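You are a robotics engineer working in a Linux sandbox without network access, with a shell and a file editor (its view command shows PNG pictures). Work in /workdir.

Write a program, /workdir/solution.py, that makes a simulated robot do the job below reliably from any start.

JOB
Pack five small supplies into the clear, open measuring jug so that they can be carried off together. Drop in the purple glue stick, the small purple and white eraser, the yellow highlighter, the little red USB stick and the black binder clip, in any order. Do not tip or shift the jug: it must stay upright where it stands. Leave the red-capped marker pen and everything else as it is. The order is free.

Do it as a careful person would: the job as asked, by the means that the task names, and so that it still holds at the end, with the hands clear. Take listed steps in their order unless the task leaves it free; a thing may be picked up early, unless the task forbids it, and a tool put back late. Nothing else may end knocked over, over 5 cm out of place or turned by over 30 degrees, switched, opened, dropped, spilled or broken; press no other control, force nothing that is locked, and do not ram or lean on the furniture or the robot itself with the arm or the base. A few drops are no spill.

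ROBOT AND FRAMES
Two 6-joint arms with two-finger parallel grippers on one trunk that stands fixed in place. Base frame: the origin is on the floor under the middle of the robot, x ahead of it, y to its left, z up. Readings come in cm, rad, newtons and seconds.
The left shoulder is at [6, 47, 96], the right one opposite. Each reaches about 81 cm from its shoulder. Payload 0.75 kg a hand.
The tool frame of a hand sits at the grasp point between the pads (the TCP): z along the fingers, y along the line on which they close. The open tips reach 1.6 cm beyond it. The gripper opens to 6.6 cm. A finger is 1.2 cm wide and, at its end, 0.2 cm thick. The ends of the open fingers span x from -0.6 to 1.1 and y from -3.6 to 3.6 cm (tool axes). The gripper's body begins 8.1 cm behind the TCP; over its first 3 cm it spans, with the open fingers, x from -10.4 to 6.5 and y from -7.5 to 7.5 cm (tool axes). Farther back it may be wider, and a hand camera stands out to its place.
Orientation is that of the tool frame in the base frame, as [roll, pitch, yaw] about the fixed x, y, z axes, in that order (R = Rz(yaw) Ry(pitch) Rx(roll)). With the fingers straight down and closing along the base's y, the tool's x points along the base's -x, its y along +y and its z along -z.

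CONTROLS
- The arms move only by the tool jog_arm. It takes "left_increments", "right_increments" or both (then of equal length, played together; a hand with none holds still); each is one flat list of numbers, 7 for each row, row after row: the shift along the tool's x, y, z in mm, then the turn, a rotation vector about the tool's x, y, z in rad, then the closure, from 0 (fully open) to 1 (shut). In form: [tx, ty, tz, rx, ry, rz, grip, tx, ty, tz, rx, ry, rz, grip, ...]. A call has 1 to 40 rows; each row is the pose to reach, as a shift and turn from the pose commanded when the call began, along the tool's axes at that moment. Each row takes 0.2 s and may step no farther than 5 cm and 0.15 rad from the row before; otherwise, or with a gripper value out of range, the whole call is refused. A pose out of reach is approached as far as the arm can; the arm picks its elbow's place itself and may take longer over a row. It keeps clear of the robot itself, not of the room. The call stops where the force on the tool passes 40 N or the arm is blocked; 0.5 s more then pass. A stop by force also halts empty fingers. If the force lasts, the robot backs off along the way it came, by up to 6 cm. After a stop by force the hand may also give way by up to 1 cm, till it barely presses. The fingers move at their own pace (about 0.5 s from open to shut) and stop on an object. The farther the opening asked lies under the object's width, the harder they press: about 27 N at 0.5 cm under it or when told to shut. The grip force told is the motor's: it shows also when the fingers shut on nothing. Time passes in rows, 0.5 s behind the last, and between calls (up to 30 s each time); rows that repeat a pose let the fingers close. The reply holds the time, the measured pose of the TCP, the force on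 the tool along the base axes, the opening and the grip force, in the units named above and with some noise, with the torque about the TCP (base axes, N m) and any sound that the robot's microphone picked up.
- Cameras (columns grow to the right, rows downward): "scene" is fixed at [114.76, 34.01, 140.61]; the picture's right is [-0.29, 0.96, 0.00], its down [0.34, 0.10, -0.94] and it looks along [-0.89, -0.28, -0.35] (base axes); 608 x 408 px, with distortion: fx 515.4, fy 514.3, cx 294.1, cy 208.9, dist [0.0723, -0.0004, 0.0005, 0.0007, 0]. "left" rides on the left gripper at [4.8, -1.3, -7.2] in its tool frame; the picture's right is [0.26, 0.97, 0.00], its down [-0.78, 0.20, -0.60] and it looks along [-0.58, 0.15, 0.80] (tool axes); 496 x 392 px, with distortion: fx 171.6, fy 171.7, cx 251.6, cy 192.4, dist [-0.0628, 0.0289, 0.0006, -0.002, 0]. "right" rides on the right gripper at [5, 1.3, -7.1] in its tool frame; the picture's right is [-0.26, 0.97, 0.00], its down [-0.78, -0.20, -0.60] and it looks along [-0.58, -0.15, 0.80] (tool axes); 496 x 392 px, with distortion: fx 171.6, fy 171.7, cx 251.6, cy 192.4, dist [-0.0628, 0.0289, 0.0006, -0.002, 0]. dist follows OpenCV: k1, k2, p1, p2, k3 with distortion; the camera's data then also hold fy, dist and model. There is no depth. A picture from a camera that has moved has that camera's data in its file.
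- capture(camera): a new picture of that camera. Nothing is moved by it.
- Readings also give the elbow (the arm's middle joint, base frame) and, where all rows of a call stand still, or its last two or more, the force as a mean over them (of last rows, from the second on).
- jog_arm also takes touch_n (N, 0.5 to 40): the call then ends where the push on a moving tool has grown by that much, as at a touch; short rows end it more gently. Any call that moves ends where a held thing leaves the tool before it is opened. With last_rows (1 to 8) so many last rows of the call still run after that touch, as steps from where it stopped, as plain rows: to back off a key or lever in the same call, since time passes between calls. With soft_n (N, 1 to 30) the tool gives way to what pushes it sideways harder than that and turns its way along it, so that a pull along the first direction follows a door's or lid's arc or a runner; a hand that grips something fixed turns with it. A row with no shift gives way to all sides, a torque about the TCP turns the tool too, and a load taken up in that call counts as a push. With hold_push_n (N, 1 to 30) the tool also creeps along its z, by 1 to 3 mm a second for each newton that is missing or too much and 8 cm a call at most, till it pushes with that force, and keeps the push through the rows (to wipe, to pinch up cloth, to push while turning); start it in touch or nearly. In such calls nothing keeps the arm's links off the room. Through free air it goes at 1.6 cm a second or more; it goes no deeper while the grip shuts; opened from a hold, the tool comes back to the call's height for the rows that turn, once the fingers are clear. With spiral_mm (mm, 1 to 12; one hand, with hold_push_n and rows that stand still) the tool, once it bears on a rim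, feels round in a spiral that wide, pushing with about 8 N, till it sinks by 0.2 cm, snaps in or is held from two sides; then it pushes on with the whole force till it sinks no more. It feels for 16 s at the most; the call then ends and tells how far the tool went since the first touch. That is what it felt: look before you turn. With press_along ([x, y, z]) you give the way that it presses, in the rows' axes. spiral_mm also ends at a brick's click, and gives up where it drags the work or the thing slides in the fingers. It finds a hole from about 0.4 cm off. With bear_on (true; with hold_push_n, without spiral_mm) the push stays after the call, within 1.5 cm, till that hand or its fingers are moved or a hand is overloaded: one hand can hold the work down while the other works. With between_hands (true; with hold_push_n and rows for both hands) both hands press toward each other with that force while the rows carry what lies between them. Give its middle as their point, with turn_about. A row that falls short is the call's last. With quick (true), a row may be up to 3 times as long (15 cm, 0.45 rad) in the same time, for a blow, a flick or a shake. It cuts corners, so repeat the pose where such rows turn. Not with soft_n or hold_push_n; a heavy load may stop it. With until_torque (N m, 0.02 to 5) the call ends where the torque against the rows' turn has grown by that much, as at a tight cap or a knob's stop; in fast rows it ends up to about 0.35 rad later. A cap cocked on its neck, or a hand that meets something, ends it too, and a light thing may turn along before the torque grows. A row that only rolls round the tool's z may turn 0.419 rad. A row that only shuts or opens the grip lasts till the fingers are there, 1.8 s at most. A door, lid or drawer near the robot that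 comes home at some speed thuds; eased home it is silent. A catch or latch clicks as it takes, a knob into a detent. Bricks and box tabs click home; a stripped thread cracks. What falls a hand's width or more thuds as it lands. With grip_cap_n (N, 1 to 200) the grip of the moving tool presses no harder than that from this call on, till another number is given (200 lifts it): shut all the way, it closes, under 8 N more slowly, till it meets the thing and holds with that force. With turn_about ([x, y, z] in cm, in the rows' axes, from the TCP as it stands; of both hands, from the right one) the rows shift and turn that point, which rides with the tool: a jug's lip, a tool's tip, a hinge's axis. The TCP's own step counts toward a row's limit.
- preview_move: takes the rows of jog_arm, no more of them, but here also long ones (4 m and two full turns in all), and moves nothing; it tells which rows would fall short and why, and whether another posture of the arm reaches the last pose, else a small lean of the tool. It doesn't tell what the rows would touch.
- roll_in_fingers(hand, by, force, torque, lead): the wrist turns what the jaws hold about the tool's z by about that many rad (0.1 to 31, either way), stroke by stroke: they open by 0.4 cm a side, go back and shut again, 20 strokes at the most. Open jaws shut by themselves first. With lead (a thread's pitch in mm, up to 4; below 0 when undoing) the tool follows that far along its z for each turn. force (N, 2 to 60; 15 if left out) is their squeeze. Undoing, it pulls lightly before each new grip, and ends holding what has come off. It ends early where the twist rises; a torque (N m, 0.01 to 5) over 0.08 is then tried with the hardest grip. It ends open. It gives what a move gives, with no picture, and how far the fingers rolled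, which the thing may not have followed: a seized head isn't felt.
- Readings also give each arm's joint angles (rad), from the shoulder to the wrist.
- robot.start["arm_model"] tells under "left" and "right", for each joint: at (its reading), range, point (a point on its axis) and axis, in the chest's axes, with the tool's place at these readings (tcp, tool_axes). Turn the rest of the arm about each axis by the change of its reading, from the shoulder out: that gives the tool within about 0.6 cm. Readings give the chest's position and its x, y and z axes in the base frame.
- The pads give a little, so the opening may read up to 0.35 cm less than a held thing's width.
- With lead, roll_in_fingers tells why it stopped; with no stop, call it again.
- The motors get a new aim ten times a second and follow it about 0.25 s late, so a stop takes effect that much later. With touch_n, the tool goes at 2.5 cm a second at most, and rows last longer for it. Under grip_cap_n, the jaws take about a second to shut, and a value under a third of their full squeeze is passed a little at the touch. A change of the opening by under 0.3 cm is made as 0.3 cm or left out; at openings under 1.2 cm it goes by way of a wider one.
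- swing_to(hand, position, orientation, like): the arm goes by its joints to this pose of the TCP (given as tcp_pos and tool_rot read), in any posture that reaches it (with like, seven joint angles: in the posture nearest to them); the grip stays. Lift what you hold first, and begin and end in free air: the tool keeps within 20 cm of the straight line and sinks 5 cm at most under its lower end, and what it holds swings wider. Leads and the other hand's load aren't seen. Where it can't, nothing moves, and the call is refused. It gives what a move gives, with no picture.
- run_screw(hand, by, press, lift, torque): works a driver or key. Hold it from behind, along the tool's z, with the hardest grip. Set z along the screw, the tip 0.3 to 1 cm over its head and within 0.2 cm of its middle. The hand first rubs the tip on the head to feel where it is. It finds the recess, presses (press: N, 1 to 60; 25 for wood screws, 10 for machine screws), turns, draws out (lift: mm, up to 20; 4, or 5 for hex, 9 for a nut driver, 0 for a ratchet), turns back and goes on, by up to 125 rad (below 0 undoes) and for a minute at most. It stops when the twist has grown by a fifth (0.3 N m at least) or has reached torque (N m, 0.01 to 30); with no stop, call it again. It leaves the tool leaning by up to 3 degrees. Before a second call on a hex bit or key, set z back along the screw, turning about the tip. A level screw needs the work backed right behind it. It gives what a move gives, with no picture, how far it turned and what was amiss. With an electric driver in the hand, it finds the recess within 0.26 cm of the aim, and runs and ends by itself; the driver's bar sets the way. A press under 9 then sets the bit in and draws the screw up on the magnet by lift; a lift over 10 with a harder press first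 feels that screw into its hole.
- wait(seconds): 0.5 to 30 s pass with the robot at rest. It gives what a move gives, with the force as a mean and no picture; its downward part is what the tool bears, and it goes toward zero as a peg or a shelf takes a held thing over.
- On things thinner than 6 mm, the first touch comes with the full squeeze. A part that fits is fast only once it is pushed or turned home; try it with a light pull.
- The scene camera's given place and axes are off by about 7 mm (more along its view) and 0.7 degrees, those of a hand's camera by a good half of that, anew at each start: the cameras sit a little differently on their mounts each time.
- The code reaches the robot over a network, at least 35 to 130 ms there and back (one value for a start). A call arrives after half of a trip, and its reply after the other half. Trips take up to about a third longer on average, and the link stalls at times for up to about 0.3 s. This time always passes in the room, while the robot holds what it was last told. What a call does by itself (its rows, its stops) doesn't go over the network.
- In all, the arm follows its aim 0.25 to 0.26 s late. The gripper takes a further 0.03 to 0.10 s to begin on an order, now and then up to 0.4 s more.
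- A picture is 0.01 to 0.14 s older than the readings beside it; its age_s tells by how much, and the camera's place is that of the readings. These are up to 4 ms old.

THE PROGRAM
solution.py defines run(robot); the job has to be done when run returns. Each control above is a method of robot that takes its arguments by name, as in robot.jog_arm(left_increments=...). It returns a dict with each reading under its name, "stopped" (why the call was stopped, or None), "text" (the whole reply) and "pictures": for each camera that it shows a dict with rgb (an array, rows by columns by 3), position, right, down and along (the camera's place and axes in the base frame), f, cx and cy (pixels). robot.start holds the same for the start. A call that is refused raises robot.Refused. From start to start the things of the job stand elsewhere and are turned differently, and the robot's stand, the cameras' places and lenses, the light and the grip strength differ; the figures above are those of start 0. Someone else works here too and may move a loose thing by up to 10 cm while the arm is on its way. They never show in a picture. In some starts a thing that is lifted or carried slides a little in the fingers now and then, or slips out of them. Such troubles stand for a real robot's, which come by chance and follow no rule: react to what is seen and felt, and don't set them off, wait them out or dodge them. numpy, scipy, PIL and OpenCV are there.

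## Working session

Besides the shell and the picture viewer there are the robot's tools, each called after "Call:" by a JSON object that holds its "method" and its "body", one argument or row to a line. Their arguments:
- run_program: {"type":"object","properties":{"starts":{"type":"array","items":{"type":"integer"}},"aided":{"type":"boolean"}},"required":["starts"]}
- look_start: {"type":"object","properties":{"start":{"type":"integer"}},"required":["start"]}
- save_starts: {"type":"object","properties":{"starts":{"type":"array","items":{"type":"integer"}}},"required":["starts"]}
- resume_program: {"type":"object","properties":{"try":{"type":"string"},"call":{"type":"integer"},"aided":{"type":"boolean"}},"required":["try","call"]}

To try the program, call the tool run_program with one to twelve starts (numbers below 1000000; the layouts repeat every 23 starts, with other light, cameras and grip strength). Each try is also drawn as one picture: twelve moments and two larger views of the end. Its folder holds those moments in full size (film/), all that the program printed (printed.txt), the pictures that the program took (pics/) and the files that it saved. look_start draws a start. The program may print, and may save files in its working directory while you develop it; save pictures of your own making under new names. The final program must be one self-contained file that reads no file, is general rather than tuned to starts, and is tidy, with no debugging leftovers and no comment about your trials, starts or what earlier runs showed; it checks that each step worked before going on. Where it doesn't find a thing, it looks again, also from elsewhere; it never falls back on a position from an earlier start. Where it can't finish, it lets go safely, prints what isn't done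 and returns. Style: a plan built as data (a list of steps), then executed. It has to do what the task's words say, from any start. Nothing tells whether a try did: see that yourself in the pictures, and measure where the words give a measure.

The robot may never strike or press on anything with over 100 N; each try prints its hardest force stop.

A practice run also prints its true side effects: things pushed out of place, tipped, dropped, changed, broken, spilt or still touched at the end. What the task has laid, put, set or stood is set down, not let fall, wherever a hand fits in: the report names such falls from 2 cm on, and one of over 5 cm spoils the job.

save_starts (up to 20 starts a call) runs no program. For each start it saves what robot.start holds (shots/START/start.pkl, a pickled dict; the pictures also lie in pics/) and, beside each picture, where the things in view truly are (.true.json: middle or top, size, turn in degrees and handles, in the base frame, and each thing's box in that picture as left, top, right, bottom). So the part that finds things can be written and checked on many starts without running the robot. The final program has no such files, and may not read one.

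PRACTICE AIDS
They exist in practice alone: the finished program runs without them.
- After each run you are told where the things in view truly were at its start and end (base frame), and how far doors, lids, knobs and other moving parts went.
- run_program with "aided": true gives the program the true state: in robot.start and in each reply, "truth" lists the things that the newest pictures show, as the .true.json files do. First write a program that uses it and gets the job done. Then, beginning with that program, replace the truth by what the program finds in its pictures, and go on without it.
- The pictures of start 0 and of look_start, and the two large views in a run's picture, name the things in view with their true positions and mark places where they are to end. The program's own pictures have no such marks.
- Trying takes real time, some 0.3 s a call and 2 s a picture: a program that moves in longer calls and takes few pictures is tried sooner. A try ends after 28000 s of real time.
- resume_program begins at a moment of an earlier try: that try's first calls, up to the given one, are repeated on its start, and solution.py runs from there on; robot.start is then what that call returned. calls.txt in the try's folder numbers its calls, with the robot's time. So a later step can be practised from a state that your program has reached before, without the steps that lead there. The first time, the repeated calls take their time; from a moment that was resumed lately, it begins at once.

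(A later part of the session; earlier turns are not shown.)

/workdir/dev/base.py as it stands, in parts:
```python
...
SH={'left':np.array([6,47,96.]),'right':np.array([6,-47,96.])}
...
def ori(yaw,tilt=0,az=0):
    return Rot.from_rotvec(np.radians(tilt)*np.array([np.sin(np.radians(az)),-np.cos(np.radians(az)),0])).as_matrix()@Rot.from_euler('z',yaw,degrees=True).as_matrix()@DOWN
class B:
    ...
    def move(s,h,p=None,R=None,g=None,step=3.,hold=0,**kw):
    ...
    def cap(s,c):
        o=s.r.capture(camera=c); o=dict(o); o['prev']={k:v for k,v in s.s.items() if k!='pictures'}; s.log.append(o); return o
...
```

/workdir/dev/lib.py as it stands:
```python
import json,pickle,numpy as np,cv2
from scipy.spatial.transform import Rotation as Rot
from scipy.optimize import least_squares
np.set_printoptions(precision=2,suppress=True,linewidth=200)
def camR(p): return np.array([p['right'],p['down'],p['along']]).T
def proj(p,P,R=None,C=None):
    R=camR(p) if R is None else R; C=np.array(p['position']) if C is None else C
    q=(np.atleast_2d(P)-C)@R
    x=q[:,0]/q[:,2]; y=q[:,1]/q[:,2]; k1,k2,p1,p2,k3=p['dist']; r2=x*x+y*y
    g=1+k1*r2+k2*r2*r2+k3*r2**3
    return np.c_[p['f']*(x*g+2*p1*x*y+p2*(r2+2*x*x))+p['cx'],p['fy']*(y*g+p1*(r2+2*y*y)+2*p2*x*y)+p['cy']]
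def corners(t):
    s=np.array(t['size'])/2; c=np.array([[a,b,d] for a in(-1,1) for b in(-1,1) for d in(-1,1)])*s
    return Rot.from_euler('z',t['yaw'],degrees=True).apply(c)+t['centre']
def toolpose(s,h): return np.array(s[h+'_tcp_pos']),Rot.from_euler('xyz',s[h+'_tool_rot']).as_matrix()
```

View /workdir/pics/z.png

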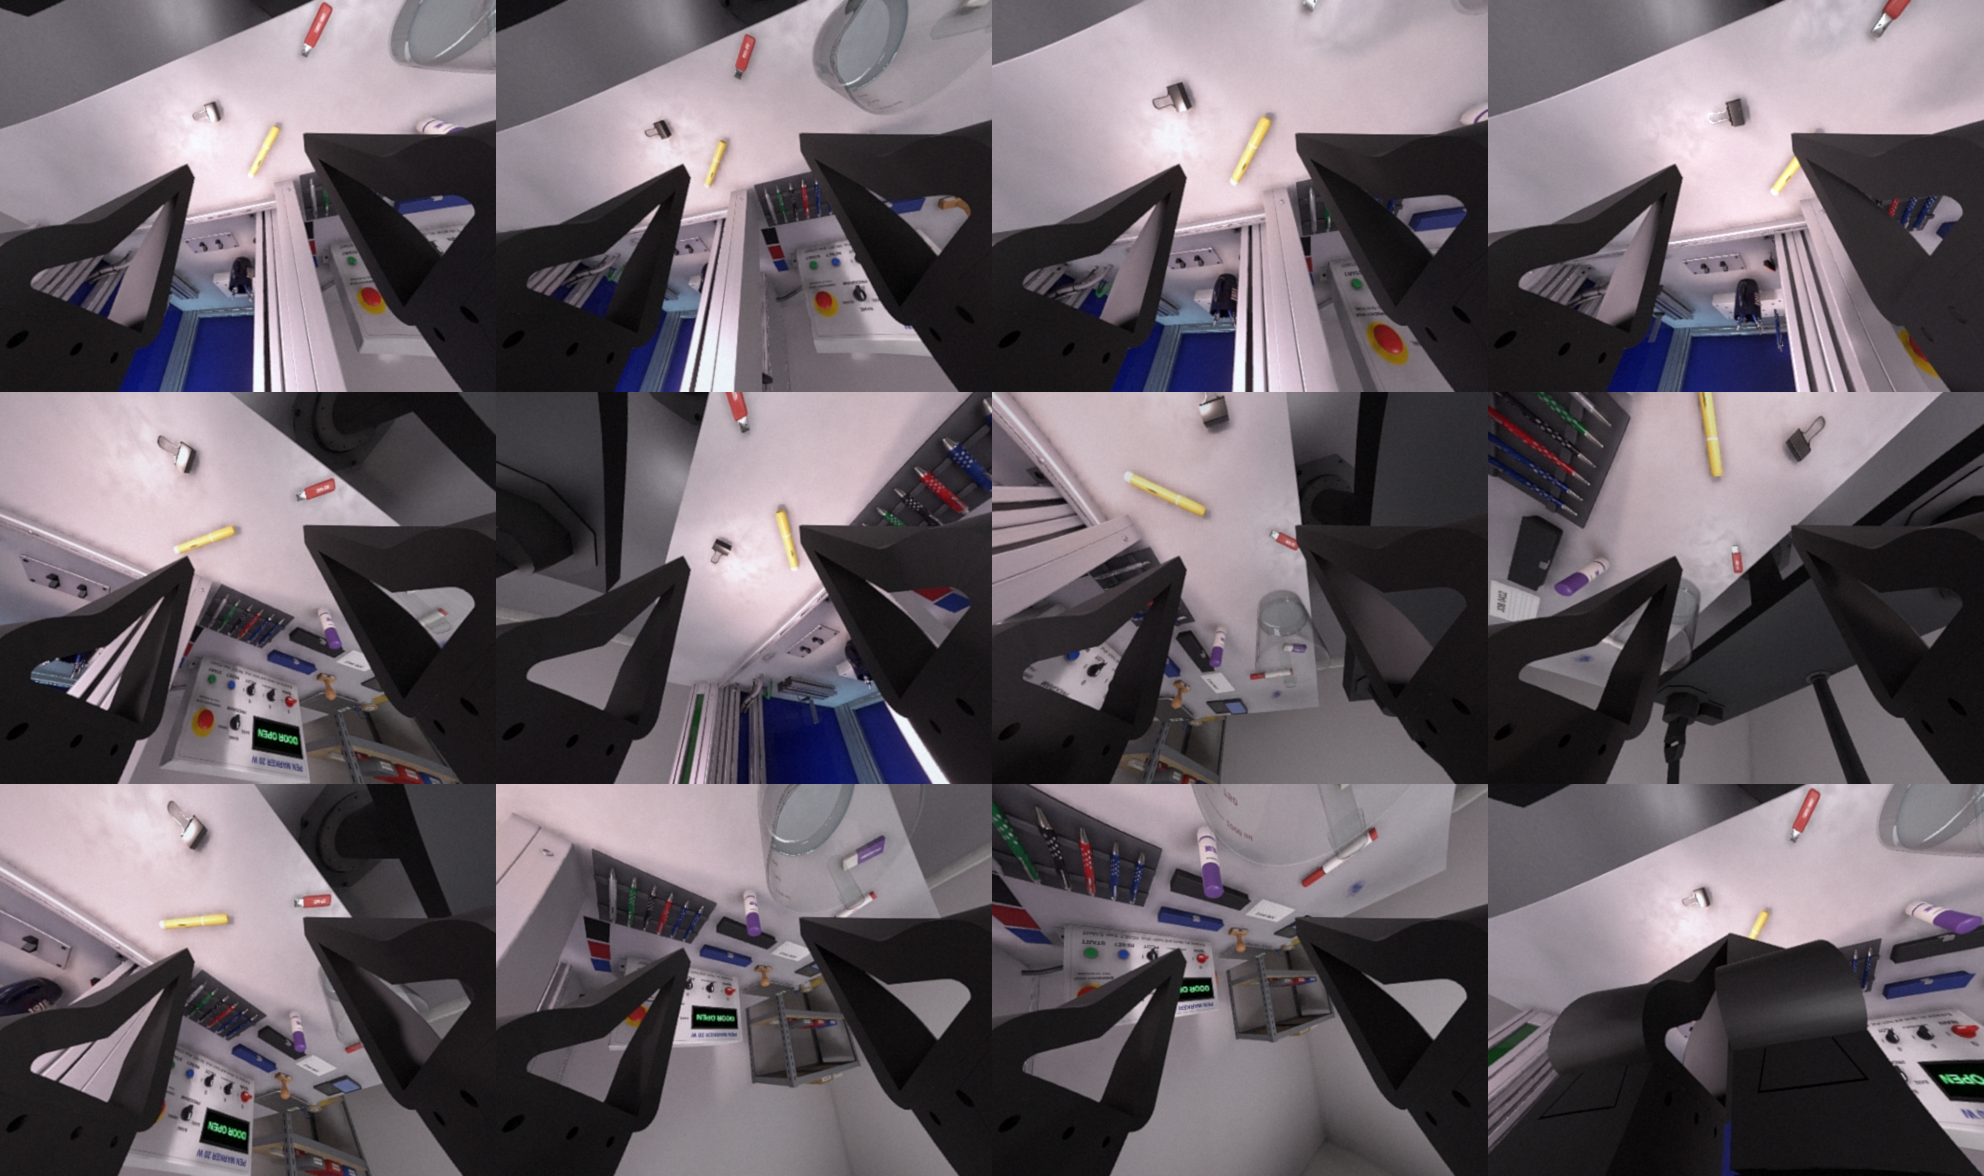

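```bash
cd /workdir; cat >> dev/lib.py <<'E'
def ortho(p,R=None,C=None,z=85,xr=(20,90),yr=(-60,55),s=8):
    X,Y=np.meshgrid(np.arange(xr[0],xr[1],1/s),np.arange(yr[0],yr[1],1/s),indexing='ij')
    P=np.c_[X.ravel(),Y.ravel(),np.full(X.size,z)]
    R=camR(p) if R is None else R; C=np.array(p['position']) if C is None else C
    u=proj(p,P,R,C); u[((P-C)@R)[:,2]<1]=-9
    u=np.clip(u,-9,9999).astype('f4').reshape(X.shape+(2,))
    return cv2.remap(p['rgb'],u[...,0],u[...,1],cv2.INTER_LINEAR)
def rays(p,uv):
    K=np.array([[p['f'],0,p['cx']],[0,p['fy'],p['cy']],[0,0,1]])
    n=cv2.undistortPointsIter(np.array(uv,float).reshape(-1,1,2),K,np.array(p['dist'],float),None,None,(3,30,1e-6)).reshape(-1,2)
    return np.c_[n,np.ones(len(n))]
def fk(m,q,chest=(0,0,96.),frames=False):
    R=np.eye(3); t=np.zeros(3); F=[]
    for a,pt,ax,qq in zip(m['at'],m['point'],m['axis'],q):
        ax=np.array(ax); n=np.linalg.norm(ax)
        if n==0: continue
        F.append((R@pt+t+chest,R@ax/n))
        D=Rot.from_rotvec(ax/n*(qq-a)).as_matrix(); pt=np.array(pt)
        t=R@(pt-D@pt)+t; R=R@D
    o=(R@m['tcp']+t+chest, R@np.array(m['tool_axes']).T)
    return o+(F,) if frames else o
def save(n,im): cv2.imwrite('/workdir/pics/'+n+'.png',np.ascontiguousarray(im[:,:,::-1]) if im.ndim==3 else im)
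def grid(ims,n):
    ims=list(ims)
    while len(ims)%n: ims.append(np.zeros_like(ims[0]))
    return np.vstack([np.hstack(ims[i:i+n]) for i in range(0,len(ims),n)])
E
cd dev; python3 -c "
from lib import *
L=pickle.load(open('../runs/002_start0/log.pkl','rb'))
ims=[]
for o in [L[i] for i in (1,2,5,7,8,10,17,18,22,23,24,26)]:
    h=list(o['pictures'])[0]; p=o['pictures'][h]
    P,R=fk(L[0]['arm_model'][h],o['prev'][h+'_joint angles']); P2,R2=toolpose(o['prev'],h)
    print(P-P2,np.degrees(Rot.from_matrix(R@R2.T).as_rotvec()),R2.T@(p['position']-P2))
    im=ortho(p,s=5)
    for t in L[0]['truth']:
        c=corners(t)[[0,2,6,4]]
        cv2.polylines(im,[np.c_[(c[:,1]+60)*5,(c[:,0]-20)*5].astype('i4')],True,(0,255,0))
    ims.append(im)
save('z',grid(ims,3))
"
```

```text
[0.01 0.03 0.06] [ 0.07 -0.08  0.01] [ 5.07  1.47 -7.15]
[ 0.03  0.   -0.01] [-0.04 -0.03  0.05] [ 5.06  1.46 -7.12]
[ 0.01 -0.02 -0.02] [0.01 0.02 0.01] [ 4.93  1.4  -7.12]
[0.01 0.   0.05] [ 0.08 -0.05  0.09] [ 4.93  1.39 -7.12]
[ 0.01 -0.05  0.04] [ 0.01 -0.08 -0.04] [ 4.94  1.22 -7.03]
[ 0.01 -0.02  0.01] [ 0.02 -0.11 -0.11] [ 4.96  1.47 -7.05]
[-0.01  0.03 -0.01] [-0.01  0.08 -0.09] [ 4.8  -1.31 -7.25]
[ 0.01 -0.01 -0.03] [ 0.03  0.04 -0.02] [ 4.8  -1.3  -7.25]
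[ 0.02  0.04 -0.  ] [ 0.06 -0.02  0.08] [ 4.81 -1.28 -7.28]
[ 0.01  0.03 -0.03] [ 0.04  0.01 -0.08] [ 4.79 -1.27 -7.25]
[ 0.   -0.01 -0.01] [ 0.02  0.02 -0.01] [ 4.85 -1.23 -7.28]
[0.03 0.03 0.01] [-0.01 -0.05  0.12] [ 4.81 -1.26 -7.21]
```

View /workdir/pics/z.png

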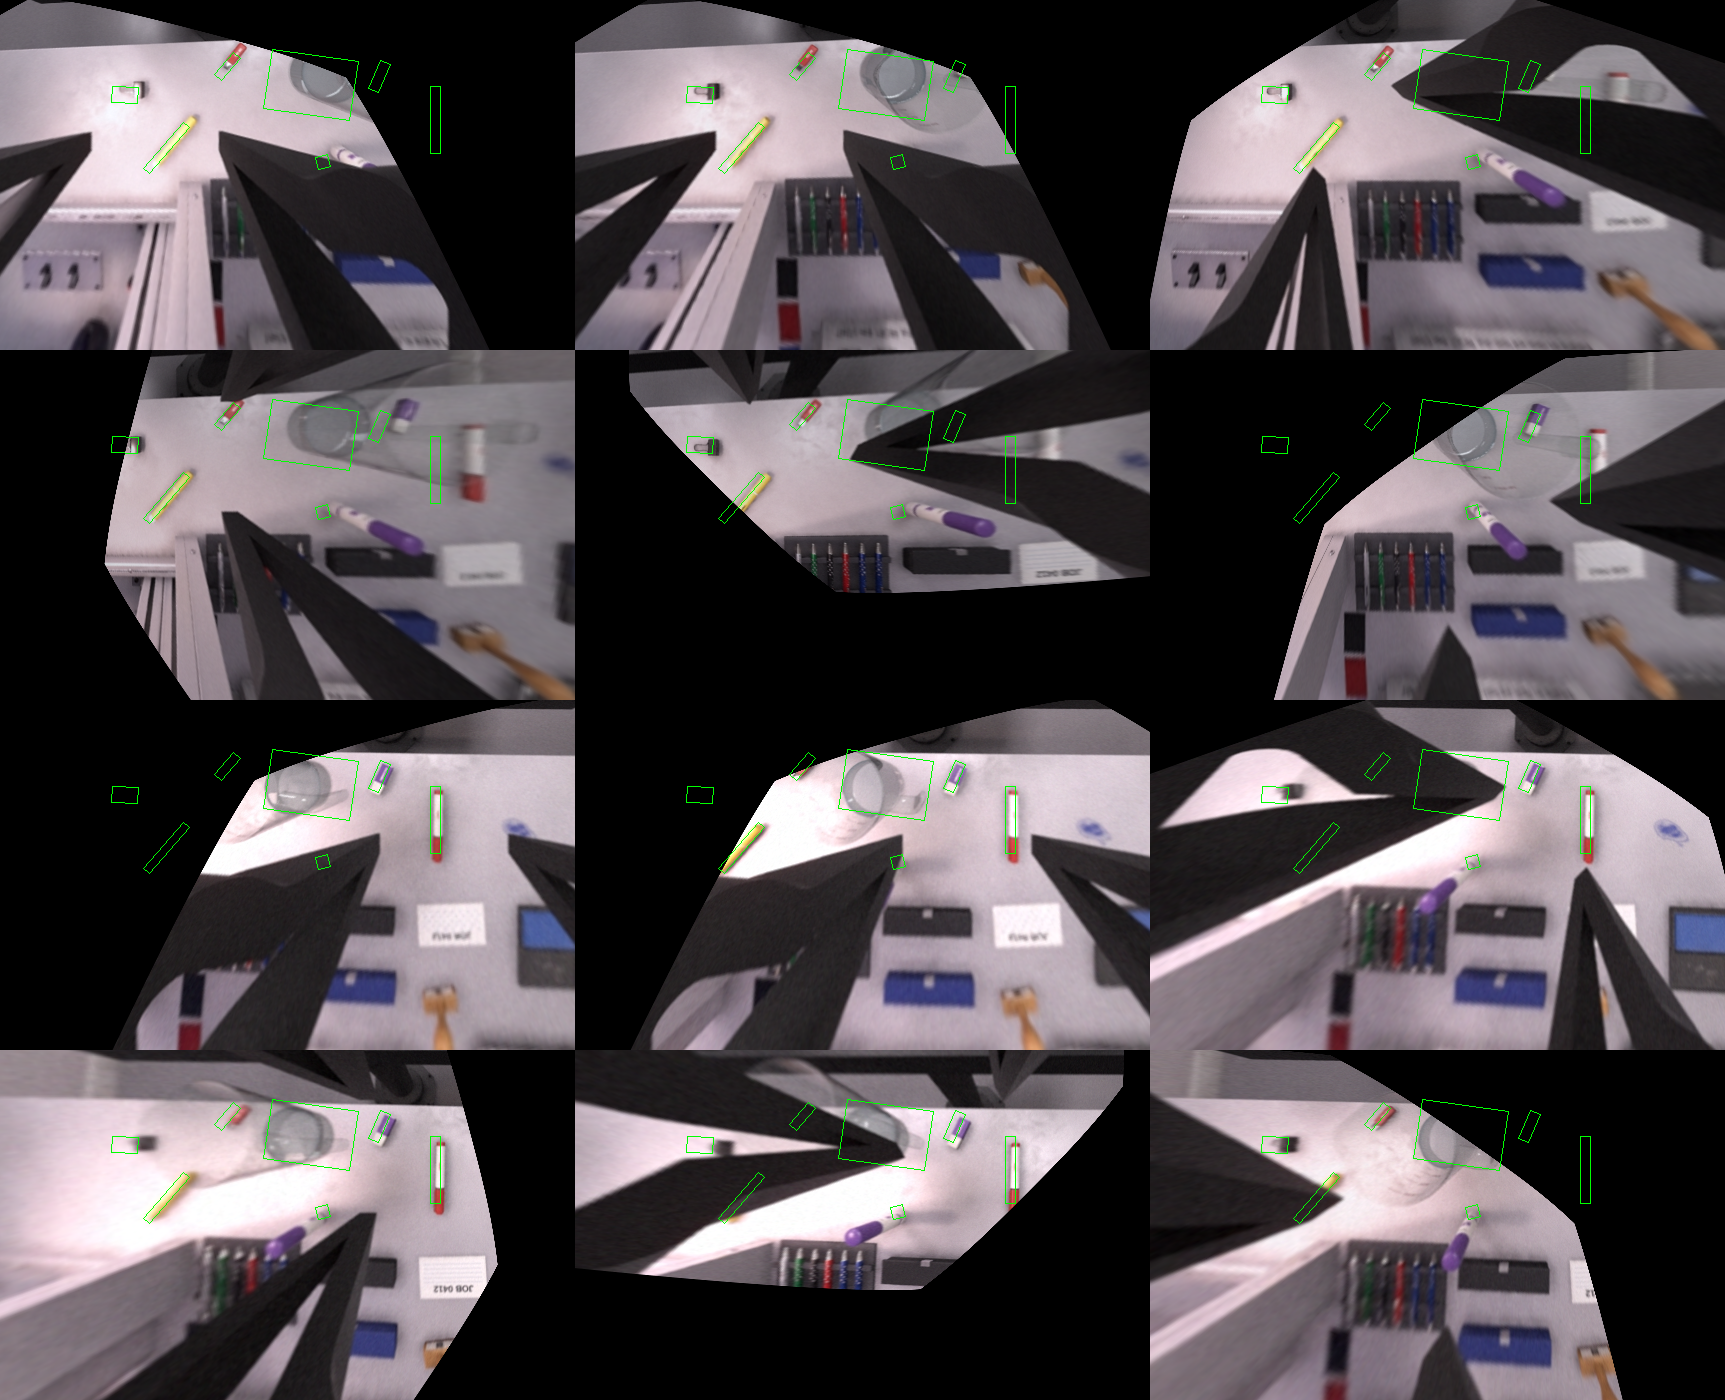

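```bash
cd /workdir/dev; cat > manh.py <<'E'
from lib import *
LSD=cv2.createLineSegmentDetector(cv2.LSD_REFINE_STD,0.9,0.7,1.5)
def fingermask(p,P,R,w,m=0.35):
    M=np.zeros(p['rgb'].shape[:2],'u1')
    for s in(-1,1):
        pts=[]
        for z,x0,x1,t in((1.6+m,-.6,.6,.2),(-3.6,-2.3,2.4,1.9),(-4.6,-2.6,3.3,2.3),(-6,-3.1,3.3,2.4),(-8.1,-3.1,0,2.4)):
            pts+=[[x,s*(w/2+y),z] for x in(x0-m,x1+m) for y in(-m,t+m)]
        q=(np.array(pts)@R.T+P-p['position'])@camR(p)
        n=q[:,:2]/np.maximum(q[:,2:],0.3)
        cv2.fillConvexPoly(M,cv2.convexHull((n*p['f']*0.975+[p['cx'],p['cy']]).astype('i4')),1)
    return M
def segs(p,M):
    g=cv2.cvtColor(p['rgb'],cv2.COLOR_RGB2GRAY)
    g=(255*(g/255.)**0.7).astype('u1')
    L=LSD.detect(g)[0].reshape(-1,4)
    ln=np.hypot(L[:,2]-L[:,0],L[:,3]-L[:,1])
    ok=ln>14
    for t in(.15,.5,.85):
        u=(L[:,:2]*t+L[:,2:]*(1-t)).round().astype(int)
        ok&=M[u[:,1].clip(0,M.shape[0]-1),u[:,0].clip(0,M.shape[1]-1)]==0
    L=L[ok]; a=rays(p,L[:,:2]); b=rays(p,L[:,2:])
    n=np.cross(a,b); n/=np.linalg.norm(n,axis=1)[:,None]
    return L,n,ln[ok]
def manh(p,M,R0=None,prior=4.):
    L,n,ln=segs(p,M); R0=camR(p) if R0 is None else R0
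    sig=np.hypot(0.003,0.35/ln)
    N=n@R0.T
    g=np.radians(np.arange(-7.5,7.6,1.25)); W=np.array(np.meshgrid(g,g,g)).reshape(3,-1).T
    e=np.abs(N[None]+np.cross(W[:,None],N[None])).min(2)
    sc=(np.exp(-.5*(e/np.hypot(sig,0.012))**2)*np.sqrt(ln)).sum(1)/5-.5*(W**2).sum(1)/np.radians(prior)**2
    w=W[sc.argmax()]
    for it in range(15):
        Nw=Rot.from_rotvec(w).apply(N); k=np.abs(Nw).argmin(1); r=Nw[np.arange(len(k)),k]
        J=np.cross(Nw,np.eye(3)[k]); s=np.hypot(sig,0.012*0.6**it)
        wt=1/sig**2/(1+(r/s/2)**2)**2
        H=(J*wt[:,None]).T@J+np.eye(3)/np.radians(prior)**2
        d=-np.linalg.solve(H,J.T@(wt*r)+w/np.radians(prior)**2)
        w=(Rot.from_rotvec(d)*Rot.from_rotvec(w)).as_rotvec()
    return w,np.linalg.inv(H),L,np.where(np.abs(r)<2.5*sig,k,3)
if __name__=='__main__':
  for run in ['002_start0','002_start4']:
    Lg=pickle.load(open(f'../runs/{run}/log.pkl','rb')); ims=[]
    for o in Lg[1:]:
        h=list(o['pictures'])[0]; p=o['pictures'][h]
        if h=='scene': M=np.zeros(p['rgb'].shape[:2],'u1'); q=0
        else: M=fingermask(p,*toolpose(o['prev'],h),o['prev'][h+'_grip_width']); q=np.array(o['prev'][h+'_joint angles'])
        w,C,L,k=manh(p,M)
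        print(h,np.degrees(w),np.degrees(np.sqrt(np.diag(C))),np.bincount(k),q)
        im=p['rgb'].copy(); im[M>0,0]+=40
        for l,kk in zip(L.round().astype(int),k): cv2.line(im,tuple(l[:2]),tuple(l[2:]),[(255,0,0),(0,255,0),(0,100,255),(255,255,0)][kk])
        if h!='scene': ims.append(im)
  save('z',grid([ims[i] for i in (0,4,5,7,9,12,15,19,22)],3))
E
python3 manh.py
```

```text
right [-2.67 -2.02 -2.14] [0.11 0.55 0.15] [ 2  8 13 29] [0.6  0.12 0.   1.21 0.   1.8  0.6 ]
right [-3.4  -4.06 -2.37] [0.18 0.35 0.13] [ 9  6 18 33] [0.79 0.41 0.   0.79 0.   1.95 0.79]
right [-2.7  -1.12 -1.39] [0.12 0.51 0.22] [ 3  6 15 14] [0.55 0.21 0.   1.36 0.   1.56 0.55]
right [-2.77 -0.4  -1.25] [0.08 0.87 0.15] [ 1 18 13 16] [ 0.43 -0.02  0.    1.67  0.01  1.49  0.43]
right [-2.76 -0.91 -2.16] [0.12 0.24 0.12] [12 40 11 26] [ 0.67  0.17  0.    1.29 -0.01  1.68 -0.13]
right [-2.35 -1.44 -1.68] [0.19 0.13 0.12] [14 21 21 21] [0.66 0.17 0.   1.28 0.   1.69 1.46]
right [-2.93 -1.15 -1.84] [0.09 0.2  0.13] [11 21 19 24] [ 0.66  0.17  0.    1.3  -0.    1.68 -0.92]
right [-2.95 -1.16 -2.06] [0.16 0.3  0.12] [20 16  6 29] [ 0.63  0.22  0.    1.21  0.01  1.7  -1.99]
right [-2.96 -0.85 -2.02] [0.11 0.18 0.13] [12 40 16 31] [ 0.66  0.16  0.    1.3  -0.    1.68 -0.38]
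right [-1.62 -0.56 -1.35] [0.13 0.17 0.14] [24 32 21 32] [ 0.85  0.21  0.    1.25  0.    1.15 -0.02]
right [-1.08 -0.42 -0.25] [0.14 0.15 0.17] [29 41 19 46] [ 0.91  0.27  0.    1.36 -0.04  0.73  0.05]
right [-2.75 -5.07 -2.23] [0.1  0.32 0.15] [ 3  8 14 28] [0.6  0.13 0.   1.21 0.   1.81 0.6 ]
right [-2.41 -0.89 -2.2 ] [0.14 0.44 0.16] [ 1  3  8 23] [0.6  0.12 0.   1.21 0.01 1.81 0.6 ]
right [-2.7  -0.98 -2.13] [0.22 0.23 0.14] [ 4 14  8 32] [0.6  0.12 0.   1.21 0.   1.81 0.61]
right [-2.53 -1.21 -2.17] [0.11 0.43 0.15] [ 4  6 15 24] [0.6  0.12 0.   1.2  0.   1.82 0.61]
scene [-0.98 -0.25  0.81] [0.09 0.17 0.15] [20 34 36 93] 0
left [-1.43  1.96  0.93] [0.21 0.28 0.13] [14 11 10 44] [ 0.61  0.13  0.    1.21 -0.01  1.8   0.6 ]
left [-0.89  2.04  0.56] [0.12 0.22 0.12] [13 25  9 41] [0.79 0.41 0.   0.79 0.   1.94 0.79]
left [-1.64  2.06  1.66] [0.19 0.27 0.16] [15  8  8 35] [ 0.55  0.21  0.    1.36 -0.    1.56  0.55]
left [-1.85  1.99  1.87] [0.13 0.23 0.13] [12 11 10 34] [ 0.43 -0.02  0.    1.66  0.    1.5   0.44]
left [-1.08  2.18  1.23] [0.13 0.17 0.11] [16 24 14 38] [0.67 0.16 0.   1.29 0.   1.68 1.45]
left [-1.49  2.21  1.3 ] [0.16 0.19 0.14] [15 24 14 28] [ 0.66  0.17  0.    1.29  0.    1.68 -0.12]
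left [-0.83  2.05  1.05] [0.25 0.15 0.18] [ 6 16 26 31] [ 0.66  0.17  0.    1.29 -0.    1.69 -0.91]
left [-1.99  2.2   1.38] [0.13 0.23 0.11] [19 15  9 19] [ 0.64  0.22  0.    1.22 -0.    1.7  -1.98]
left [-1.3   2.24  1.32] [0.22 0.17 0.16] [16 21 20 37] [ 0.66  0.16  0.    1.3   0.    1.68 -0.39]
left [-1.31  2.46  1.25] [0.18 0.18 0.18] [14 21 17 41] [ 0.85  0.2   0.    1.26  0.01  1.14 -0.03]
left [-1.53  2.69  1.7 ] [0.13 0.19 0.16] [16 27 20 37] [ 0.9   0.27  0.    1.34 -0.04  0.74  0.05]
left [-1.32  2.34  0.87] [0.19 0.26 0.13] [13 10 12 44] [0.6  0.13 0.   1.21 0.01 1.81 0.6 ]
left [-2.11  0.74  1.04] [0.61 0.38 0.18] [ 7  4  5 40] [0.6  0.13 0.   1.21 0.01 1.81 0.6 ]
left [-1.44  2.16  0.9 ] [0.37 0.27 0.15] [14  8  5 43] [0.6  0.12 0.   1.2  0.01 1.81 0.6 ]
left [-1.37  1.7   0.8 ] [0.19 0.25 0.13] [13 11 12 45] [0.6  0.12 0.   1.2  0.01 1.81 0.6 ]
scene [-0.92 -0.26  0.74] [0.1  0.18 0.15] [ 22  34  27 112] 0
right [-3.8  -3.62  3.64] [0.09 0.27 0.13] [13 15 17 34] [0.6  0.13 0.   1.22 0.01 1.8  0.6 ]
right [-4.89 -5.35 -3.91] [0.13 0.12 0.4 ] [ 7 13 23 36] [ 0.79  0.42  0.    0.78 -0.    1.96  0.79]
right [-4.03 -3.71  4.6 ] [0.08 0.29 0.17] [ 9 13 18 36] [0.55 0.21 0.   1.36 0.01 1.56 0.54]
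right [-3.71 -3.61  4.77] [0.09 0.2  0.11] [13 15 18 22] [ 0.44 -0.02  0.    1.67  0.01  1.5   0.44]
right [-3.61 -2.25  4.08] [0.13 0.2  0.13] [17 44 12 27] [ 0.67  0.17  0.    1.29 -0.01  1.69 -0.13]
right [-3.02 -1.54  4.17] [0.15 0.13 0.13] [13 27 23 19] [0.66 0.17 0.   1.29 0.   1.68 1.45]
right [-3.6  -2.11  4.17] [0.09 0.23 0.12] [10 17 24 35] [ 0.66  0.17  0.    1.29 -0.    1.68 -0.91]
right [-3.21 -1.16  4.03] [0.15 0.31 0.14] [21 13  8 30] [ 0.64  0.22  0.    1.22 -0.    1.71 -1.98]
right [-3.41 -1.72  4.15] [0.14 0.15 0.15] [17 36 15 33] [ 0.66  0.17  0.    1.29  0.    1.69 -0.38]
right [-4.21 -3.45  3.6 ] [0.11 0.18 0.15] [24 36 19 28] [ 0.85  0.2   0.    1.26  0.01  1.15 -0.02]
right [-4.23 -4.67  3.78] [0.13 0.17 0.17] [23 47 22 57] [ 0.91  0.26  0.    1.35 -0.04  0.73  0.06]
right [-3.77 -3.35  3.66] [0.09 0.38 0.14] [ 8  9 21 27] [0.6  0.13 0.   1.21 0.01 1.81 0.6 ]
right [-3.75 -3.28  3.76] [0.11 0.47 0.14] [ 5  9 14 23] [0.6  0.13 0.   1.21 0.01 1.81 0.6 ]
right [-4.7  -1.47  3.81] [0.63 0.37 0.15] [ 2  8 11 35] [0.6  0.13 0.   1.21 0.01 1.81 0.6 ]
right [-3.8  -3.55  3.66] [0.08 0.33 0.13] [11 14 25 30] [0.6  0.13 0.   1.21 0.01 1.81 0.6 ]
scene [ 0.26  0.37 -0.65] [0.05 0.09 0.11] [ 34  90  98 121] 0
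left [-4.11 -1.39  0.25] [0.21 0.38 0.13] [10 15  8 41] [0.6  0.13 0.   1.2  0.   1.81 0.6 ]
left [-4.49 -0.9  -0.11] [0.12 0.37 0.13] [ 9 29  7 44] [0.79 0.41 0.   0.79 0.   1.94 0.79]
left [-4.46 -2.11  0.98] [0.16 0.38 0.16] [12 11  8 38] [0.55 0.21 0.   1.36 0.01 1.57 0.54]
left [-3.97 -1.29  1.  ] [0.14 0.3  0.14] [12 11 11 26] [ 0.44 -0.03  0.    1.67 -0.    1.5   0.44]
left [-4.59 -0.96  0.48] [0.15 0.2  0.11] [20 26 12 32] [0.66 0.16 0.   1.29 0.   1.68 1.46]
left [-4.33 -1.28  0.61] [0.15 0.19 0.14] [15 25 21 24] [ 0.67  0.17  0.    1.29  0.    1.69 -0.12]
left [-3.95 -1.44  0.43] [0.2  0.11 0.15] [11 16 31 31] [ 0.66  0.17  0.    1.29  0.    1.68 -0.92]
left [-4.41 -2.4   0.51] [0.18 0.2  0.13] [29  9 11 22] [ 0.63  0.23  0.    1.21  0.    1.71 -1.99]
left [-3.92 -1.39  0.78] [0.2  0.16 0.13] [18 19 26 23] [ 0.66  0.16  0.    1.29  0.    1.68 -0.38]
left [-4.59 -0.53  0.85] [0.15 0.15 0.17] [22 20 22 40] [ 0.85  0.2   0.    1.26  0.01  1.14 -0.02]
left [-4.51 -0.11  0.86] [0.13 0.15 0.15] [21 36 23 42] [ 0.9   0.27  0.    1.35 -0.03  0.74  0.05]
left [-3.69 -2.28  0.16] [0.25 0.43 0.13] [11 16  7 38] [0.6  0.13 0.   1.22 0.   1.8  0.6 ]
left [ 2.19 -2.25 -0.18] [0.74 0.32 0.14] [10  8  3 32] [0.6  0.12 0.   1.22 0.   1.8  0.6 ]
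left [-3.63 -1.37 -0.16] [0.39 0.3  0.17] [ 5  9  9 43] [0.6  0.12 0.   1.22 0.   1.8  0.6 ]
left [-3.8  -1.76  0.14] [0.21 0.47 0.15] [ 9 16  8 43] [0.6  0.12 0.   1.21 0.   1.8  0.6 ]
scene [ 0.24  0.43 -0.68] [0.06 0.09 0.12] [ 35  82  99 104] 0
```

View /workdir/pics/z.png

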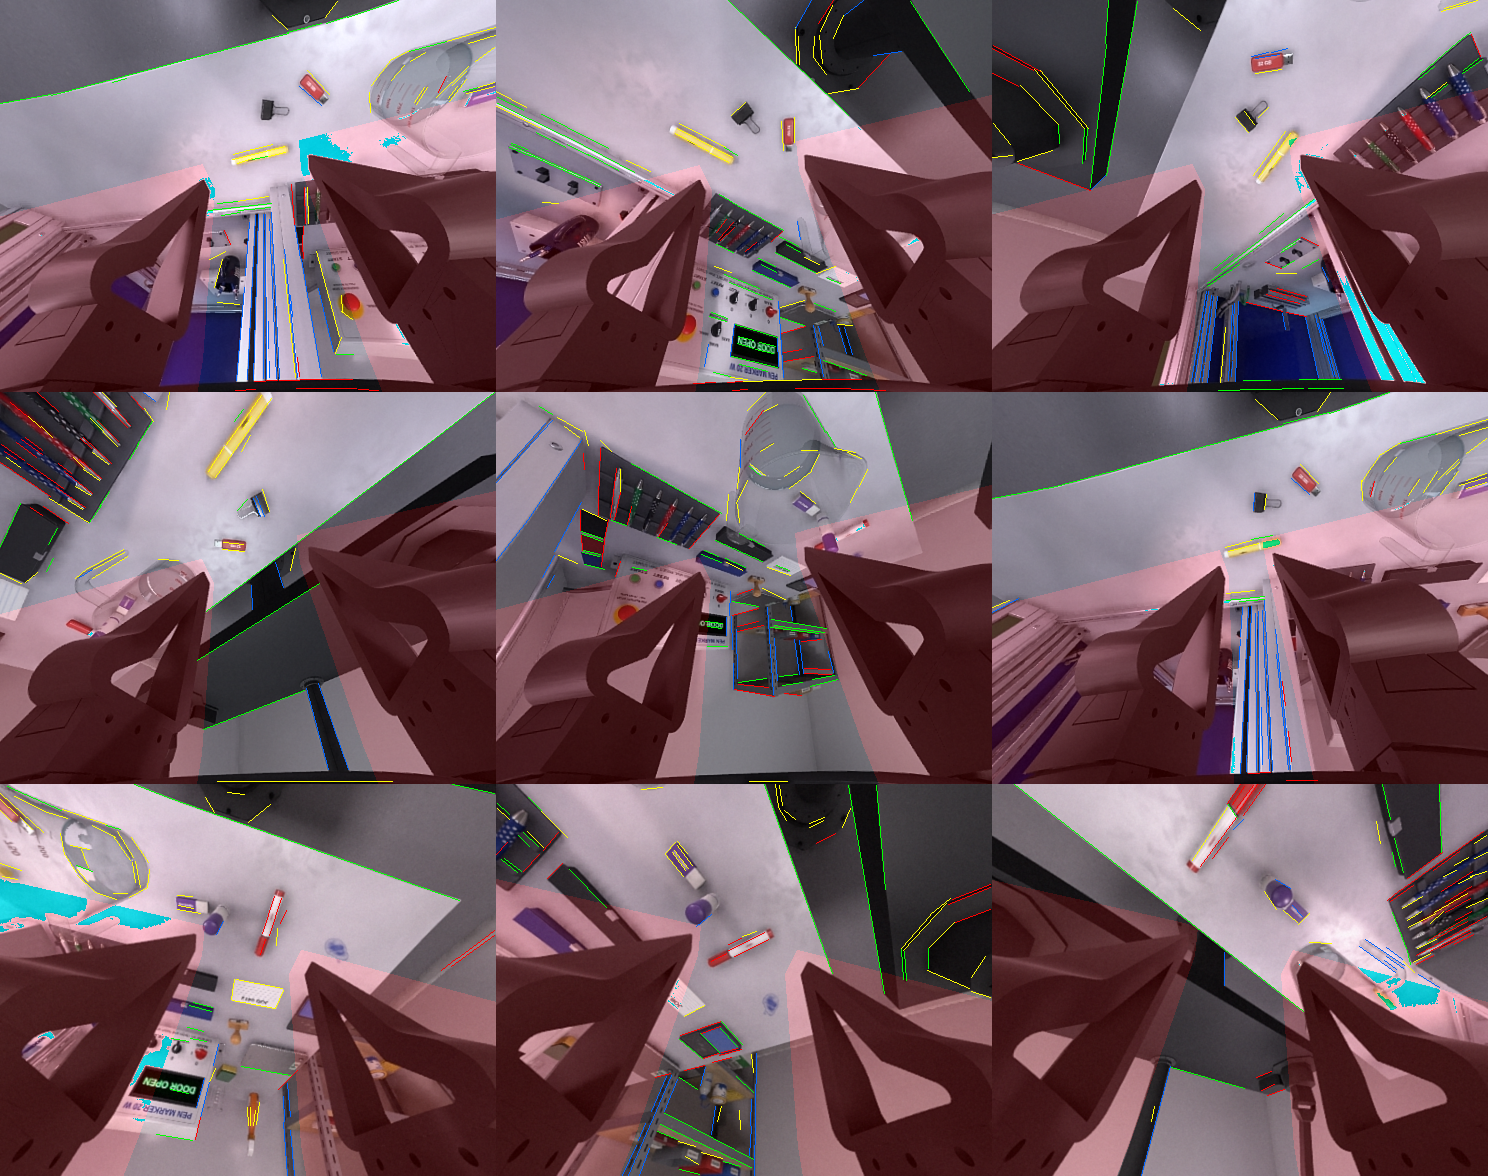

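```bash
cd /workdir/dev; cat > t1.py <<'E'
from lib import *
ims=[]
for run in ['002_start0','002_start4']:
  Lg=pickle.load(open(f'../runs/{run}/log.pkl','rb'))
  for h in ['right']:
    O=[o for o in Lg[1:] if h in o['pictures'] and o['prev'][h+'_grip_width']>6.5]
    A=np.mean([o['pictures'][h]['rgb'] for o in O],0)
    im=cv2.resize((255*(A/200).clip(0,1)**.5).astype('u1'),None,fx=3,fy=3,interpolation=cv2.INTER_CUBIC)
    p=O[0]['pictures'][h]; P,R=toolpose(O[0]['prev'],h)
    for s in(-1,1):
        u=proj(p,np.array([[x,s*3.3,z] for x,z in((.6,1.6),(-.6,1.6),(0,0),(-3,-6),(2,-4))])@R.T+P)
        for a in u: cv2.circle(im,tuple((a*3+1).astype(int)),3,(255,0,0),-1)
    ims.append(im[360:1110])
save('z',grid(ims,1))
E
python3 t1.py
```

```text
(no output)
```

View /workdir/pics/z.png

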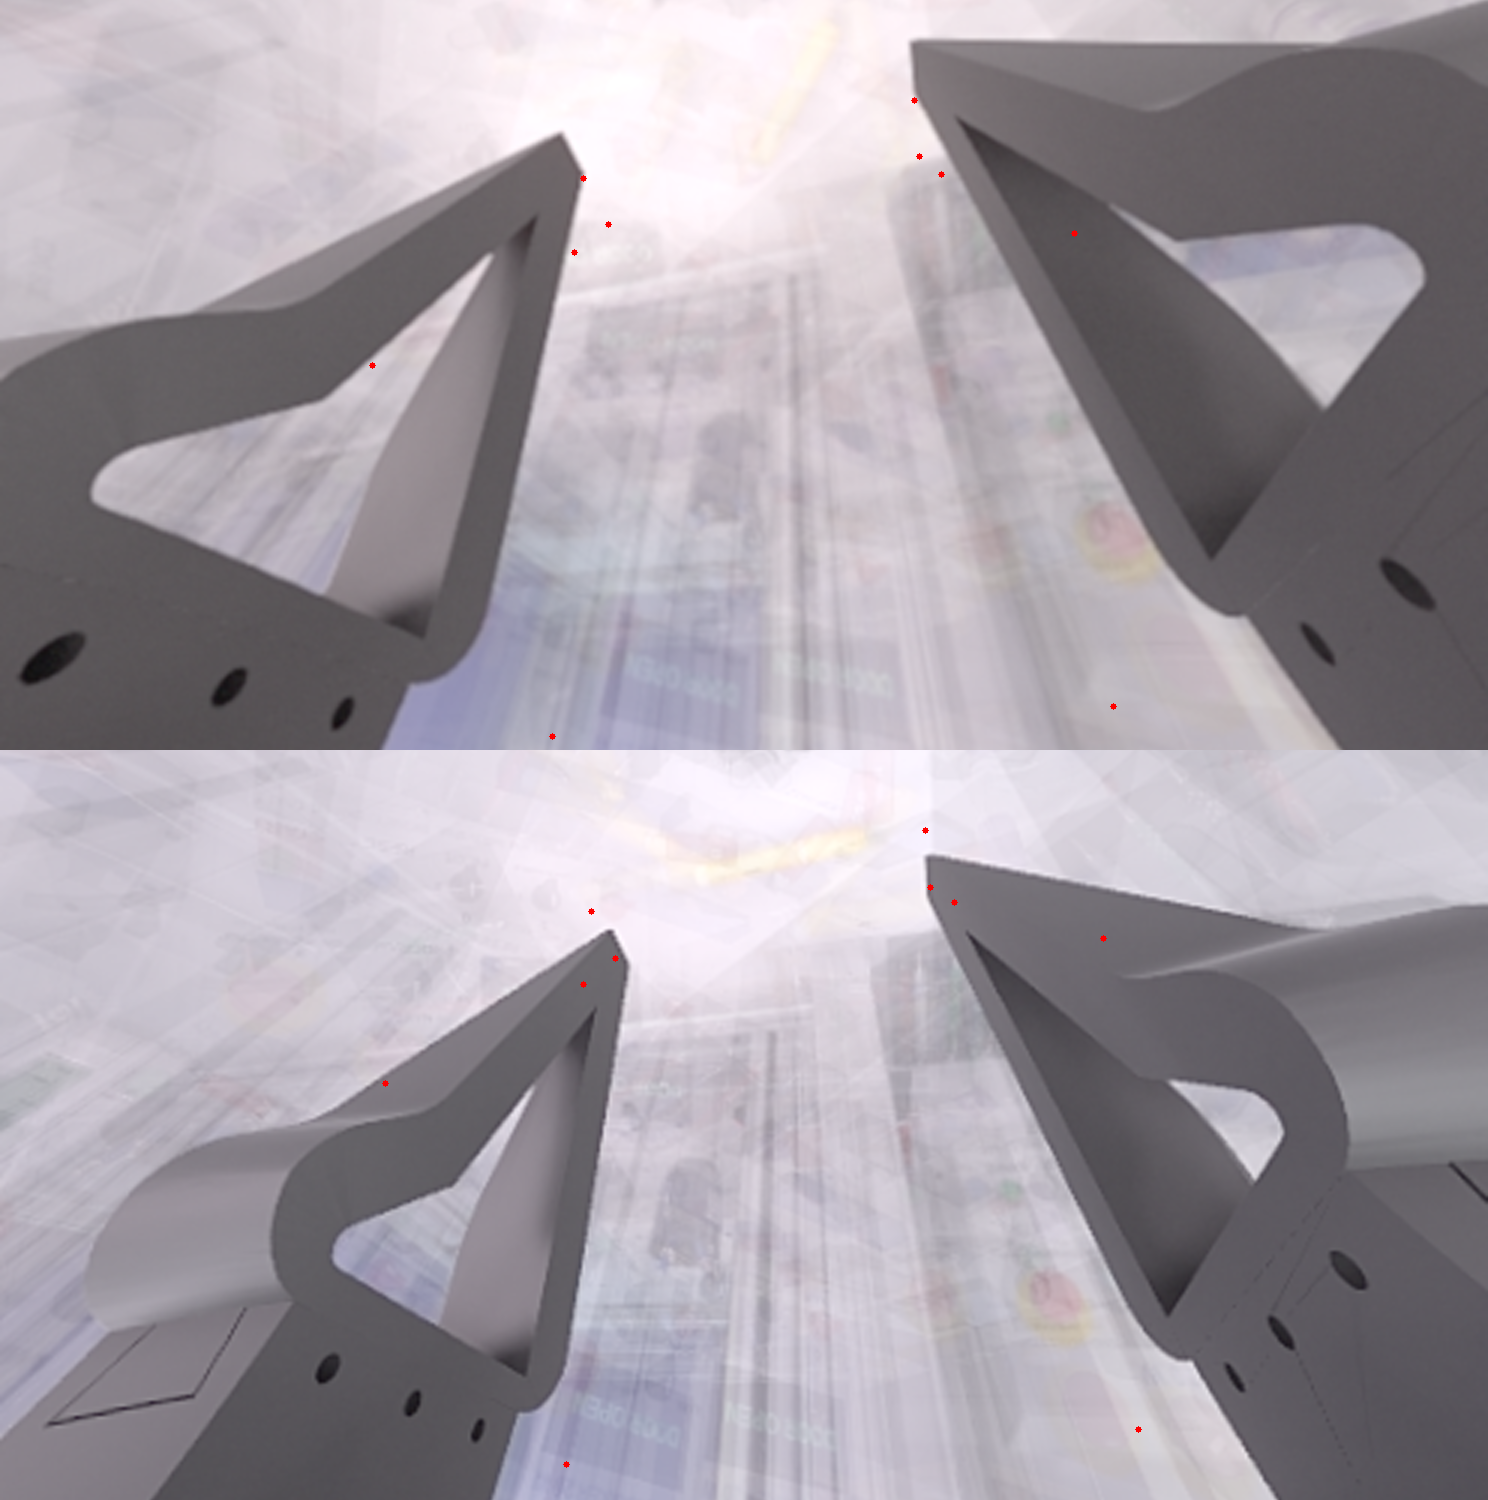

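```bash
cd /workdir; cat dev/base.py > solution.py; sed -i "s/^        print('%.1f'%s.s\['time_s'\].*/        if s.s['stopped']: print(s.s['stopped'])/" solution.py; cat >> solution.py <<'E'
def run(robot):
    b=B(robot)
    J=[t for t in robot.start['truth'] if t['name']=='measuring jug'][0]
    a=np.radians(J['yaw']); jug=np.array(J['centre'][:2])-1.4*np.array([np.cos(a),np.sin(a)])
    for h,sg in (('right',-1),('left',1)):
        d=jug-SH[h][:2]; az=np.degrees(np.arctan2(d[1],d[0])); u=d/np.linalg.norm(d)
        V=[((36,38*sg,112),0,10,0),((38,22*sg,112),-30*sg,15,-30*sg),((43,30*sg,113),-90*sg,0,0),((42,14*sg,112),-75*sg,10,-45*sg),((40,18*sg,112),-170*sg,25,-20*sg),((38,38*sg,112),-170*sg,25,0),((40,25*sg,106),-90*sg,0,0),
           ((*(jug-16*u),108),az,10,az),((*(jug-8*u),106),az,25,az),((*jug,105),az,45,az),((*(jug-16*u),112),az,15,az)]
        for p,yaw,tilt,taz in V:
            for k in range(2): b.move(h,p,ori(yaw,tilt,taz))
            o=b.cap(h)
        b.move(h,(38,35*sg,104),ori(0))
        for g in (0.4,0.7,0):
            b.move(h,g=g,hold=2); b.cap(h)
        b.move(h,(28,42*sg,116),ori(0))
    b.cap('scene')
    b.save()
E
```

```text
(no output)
```

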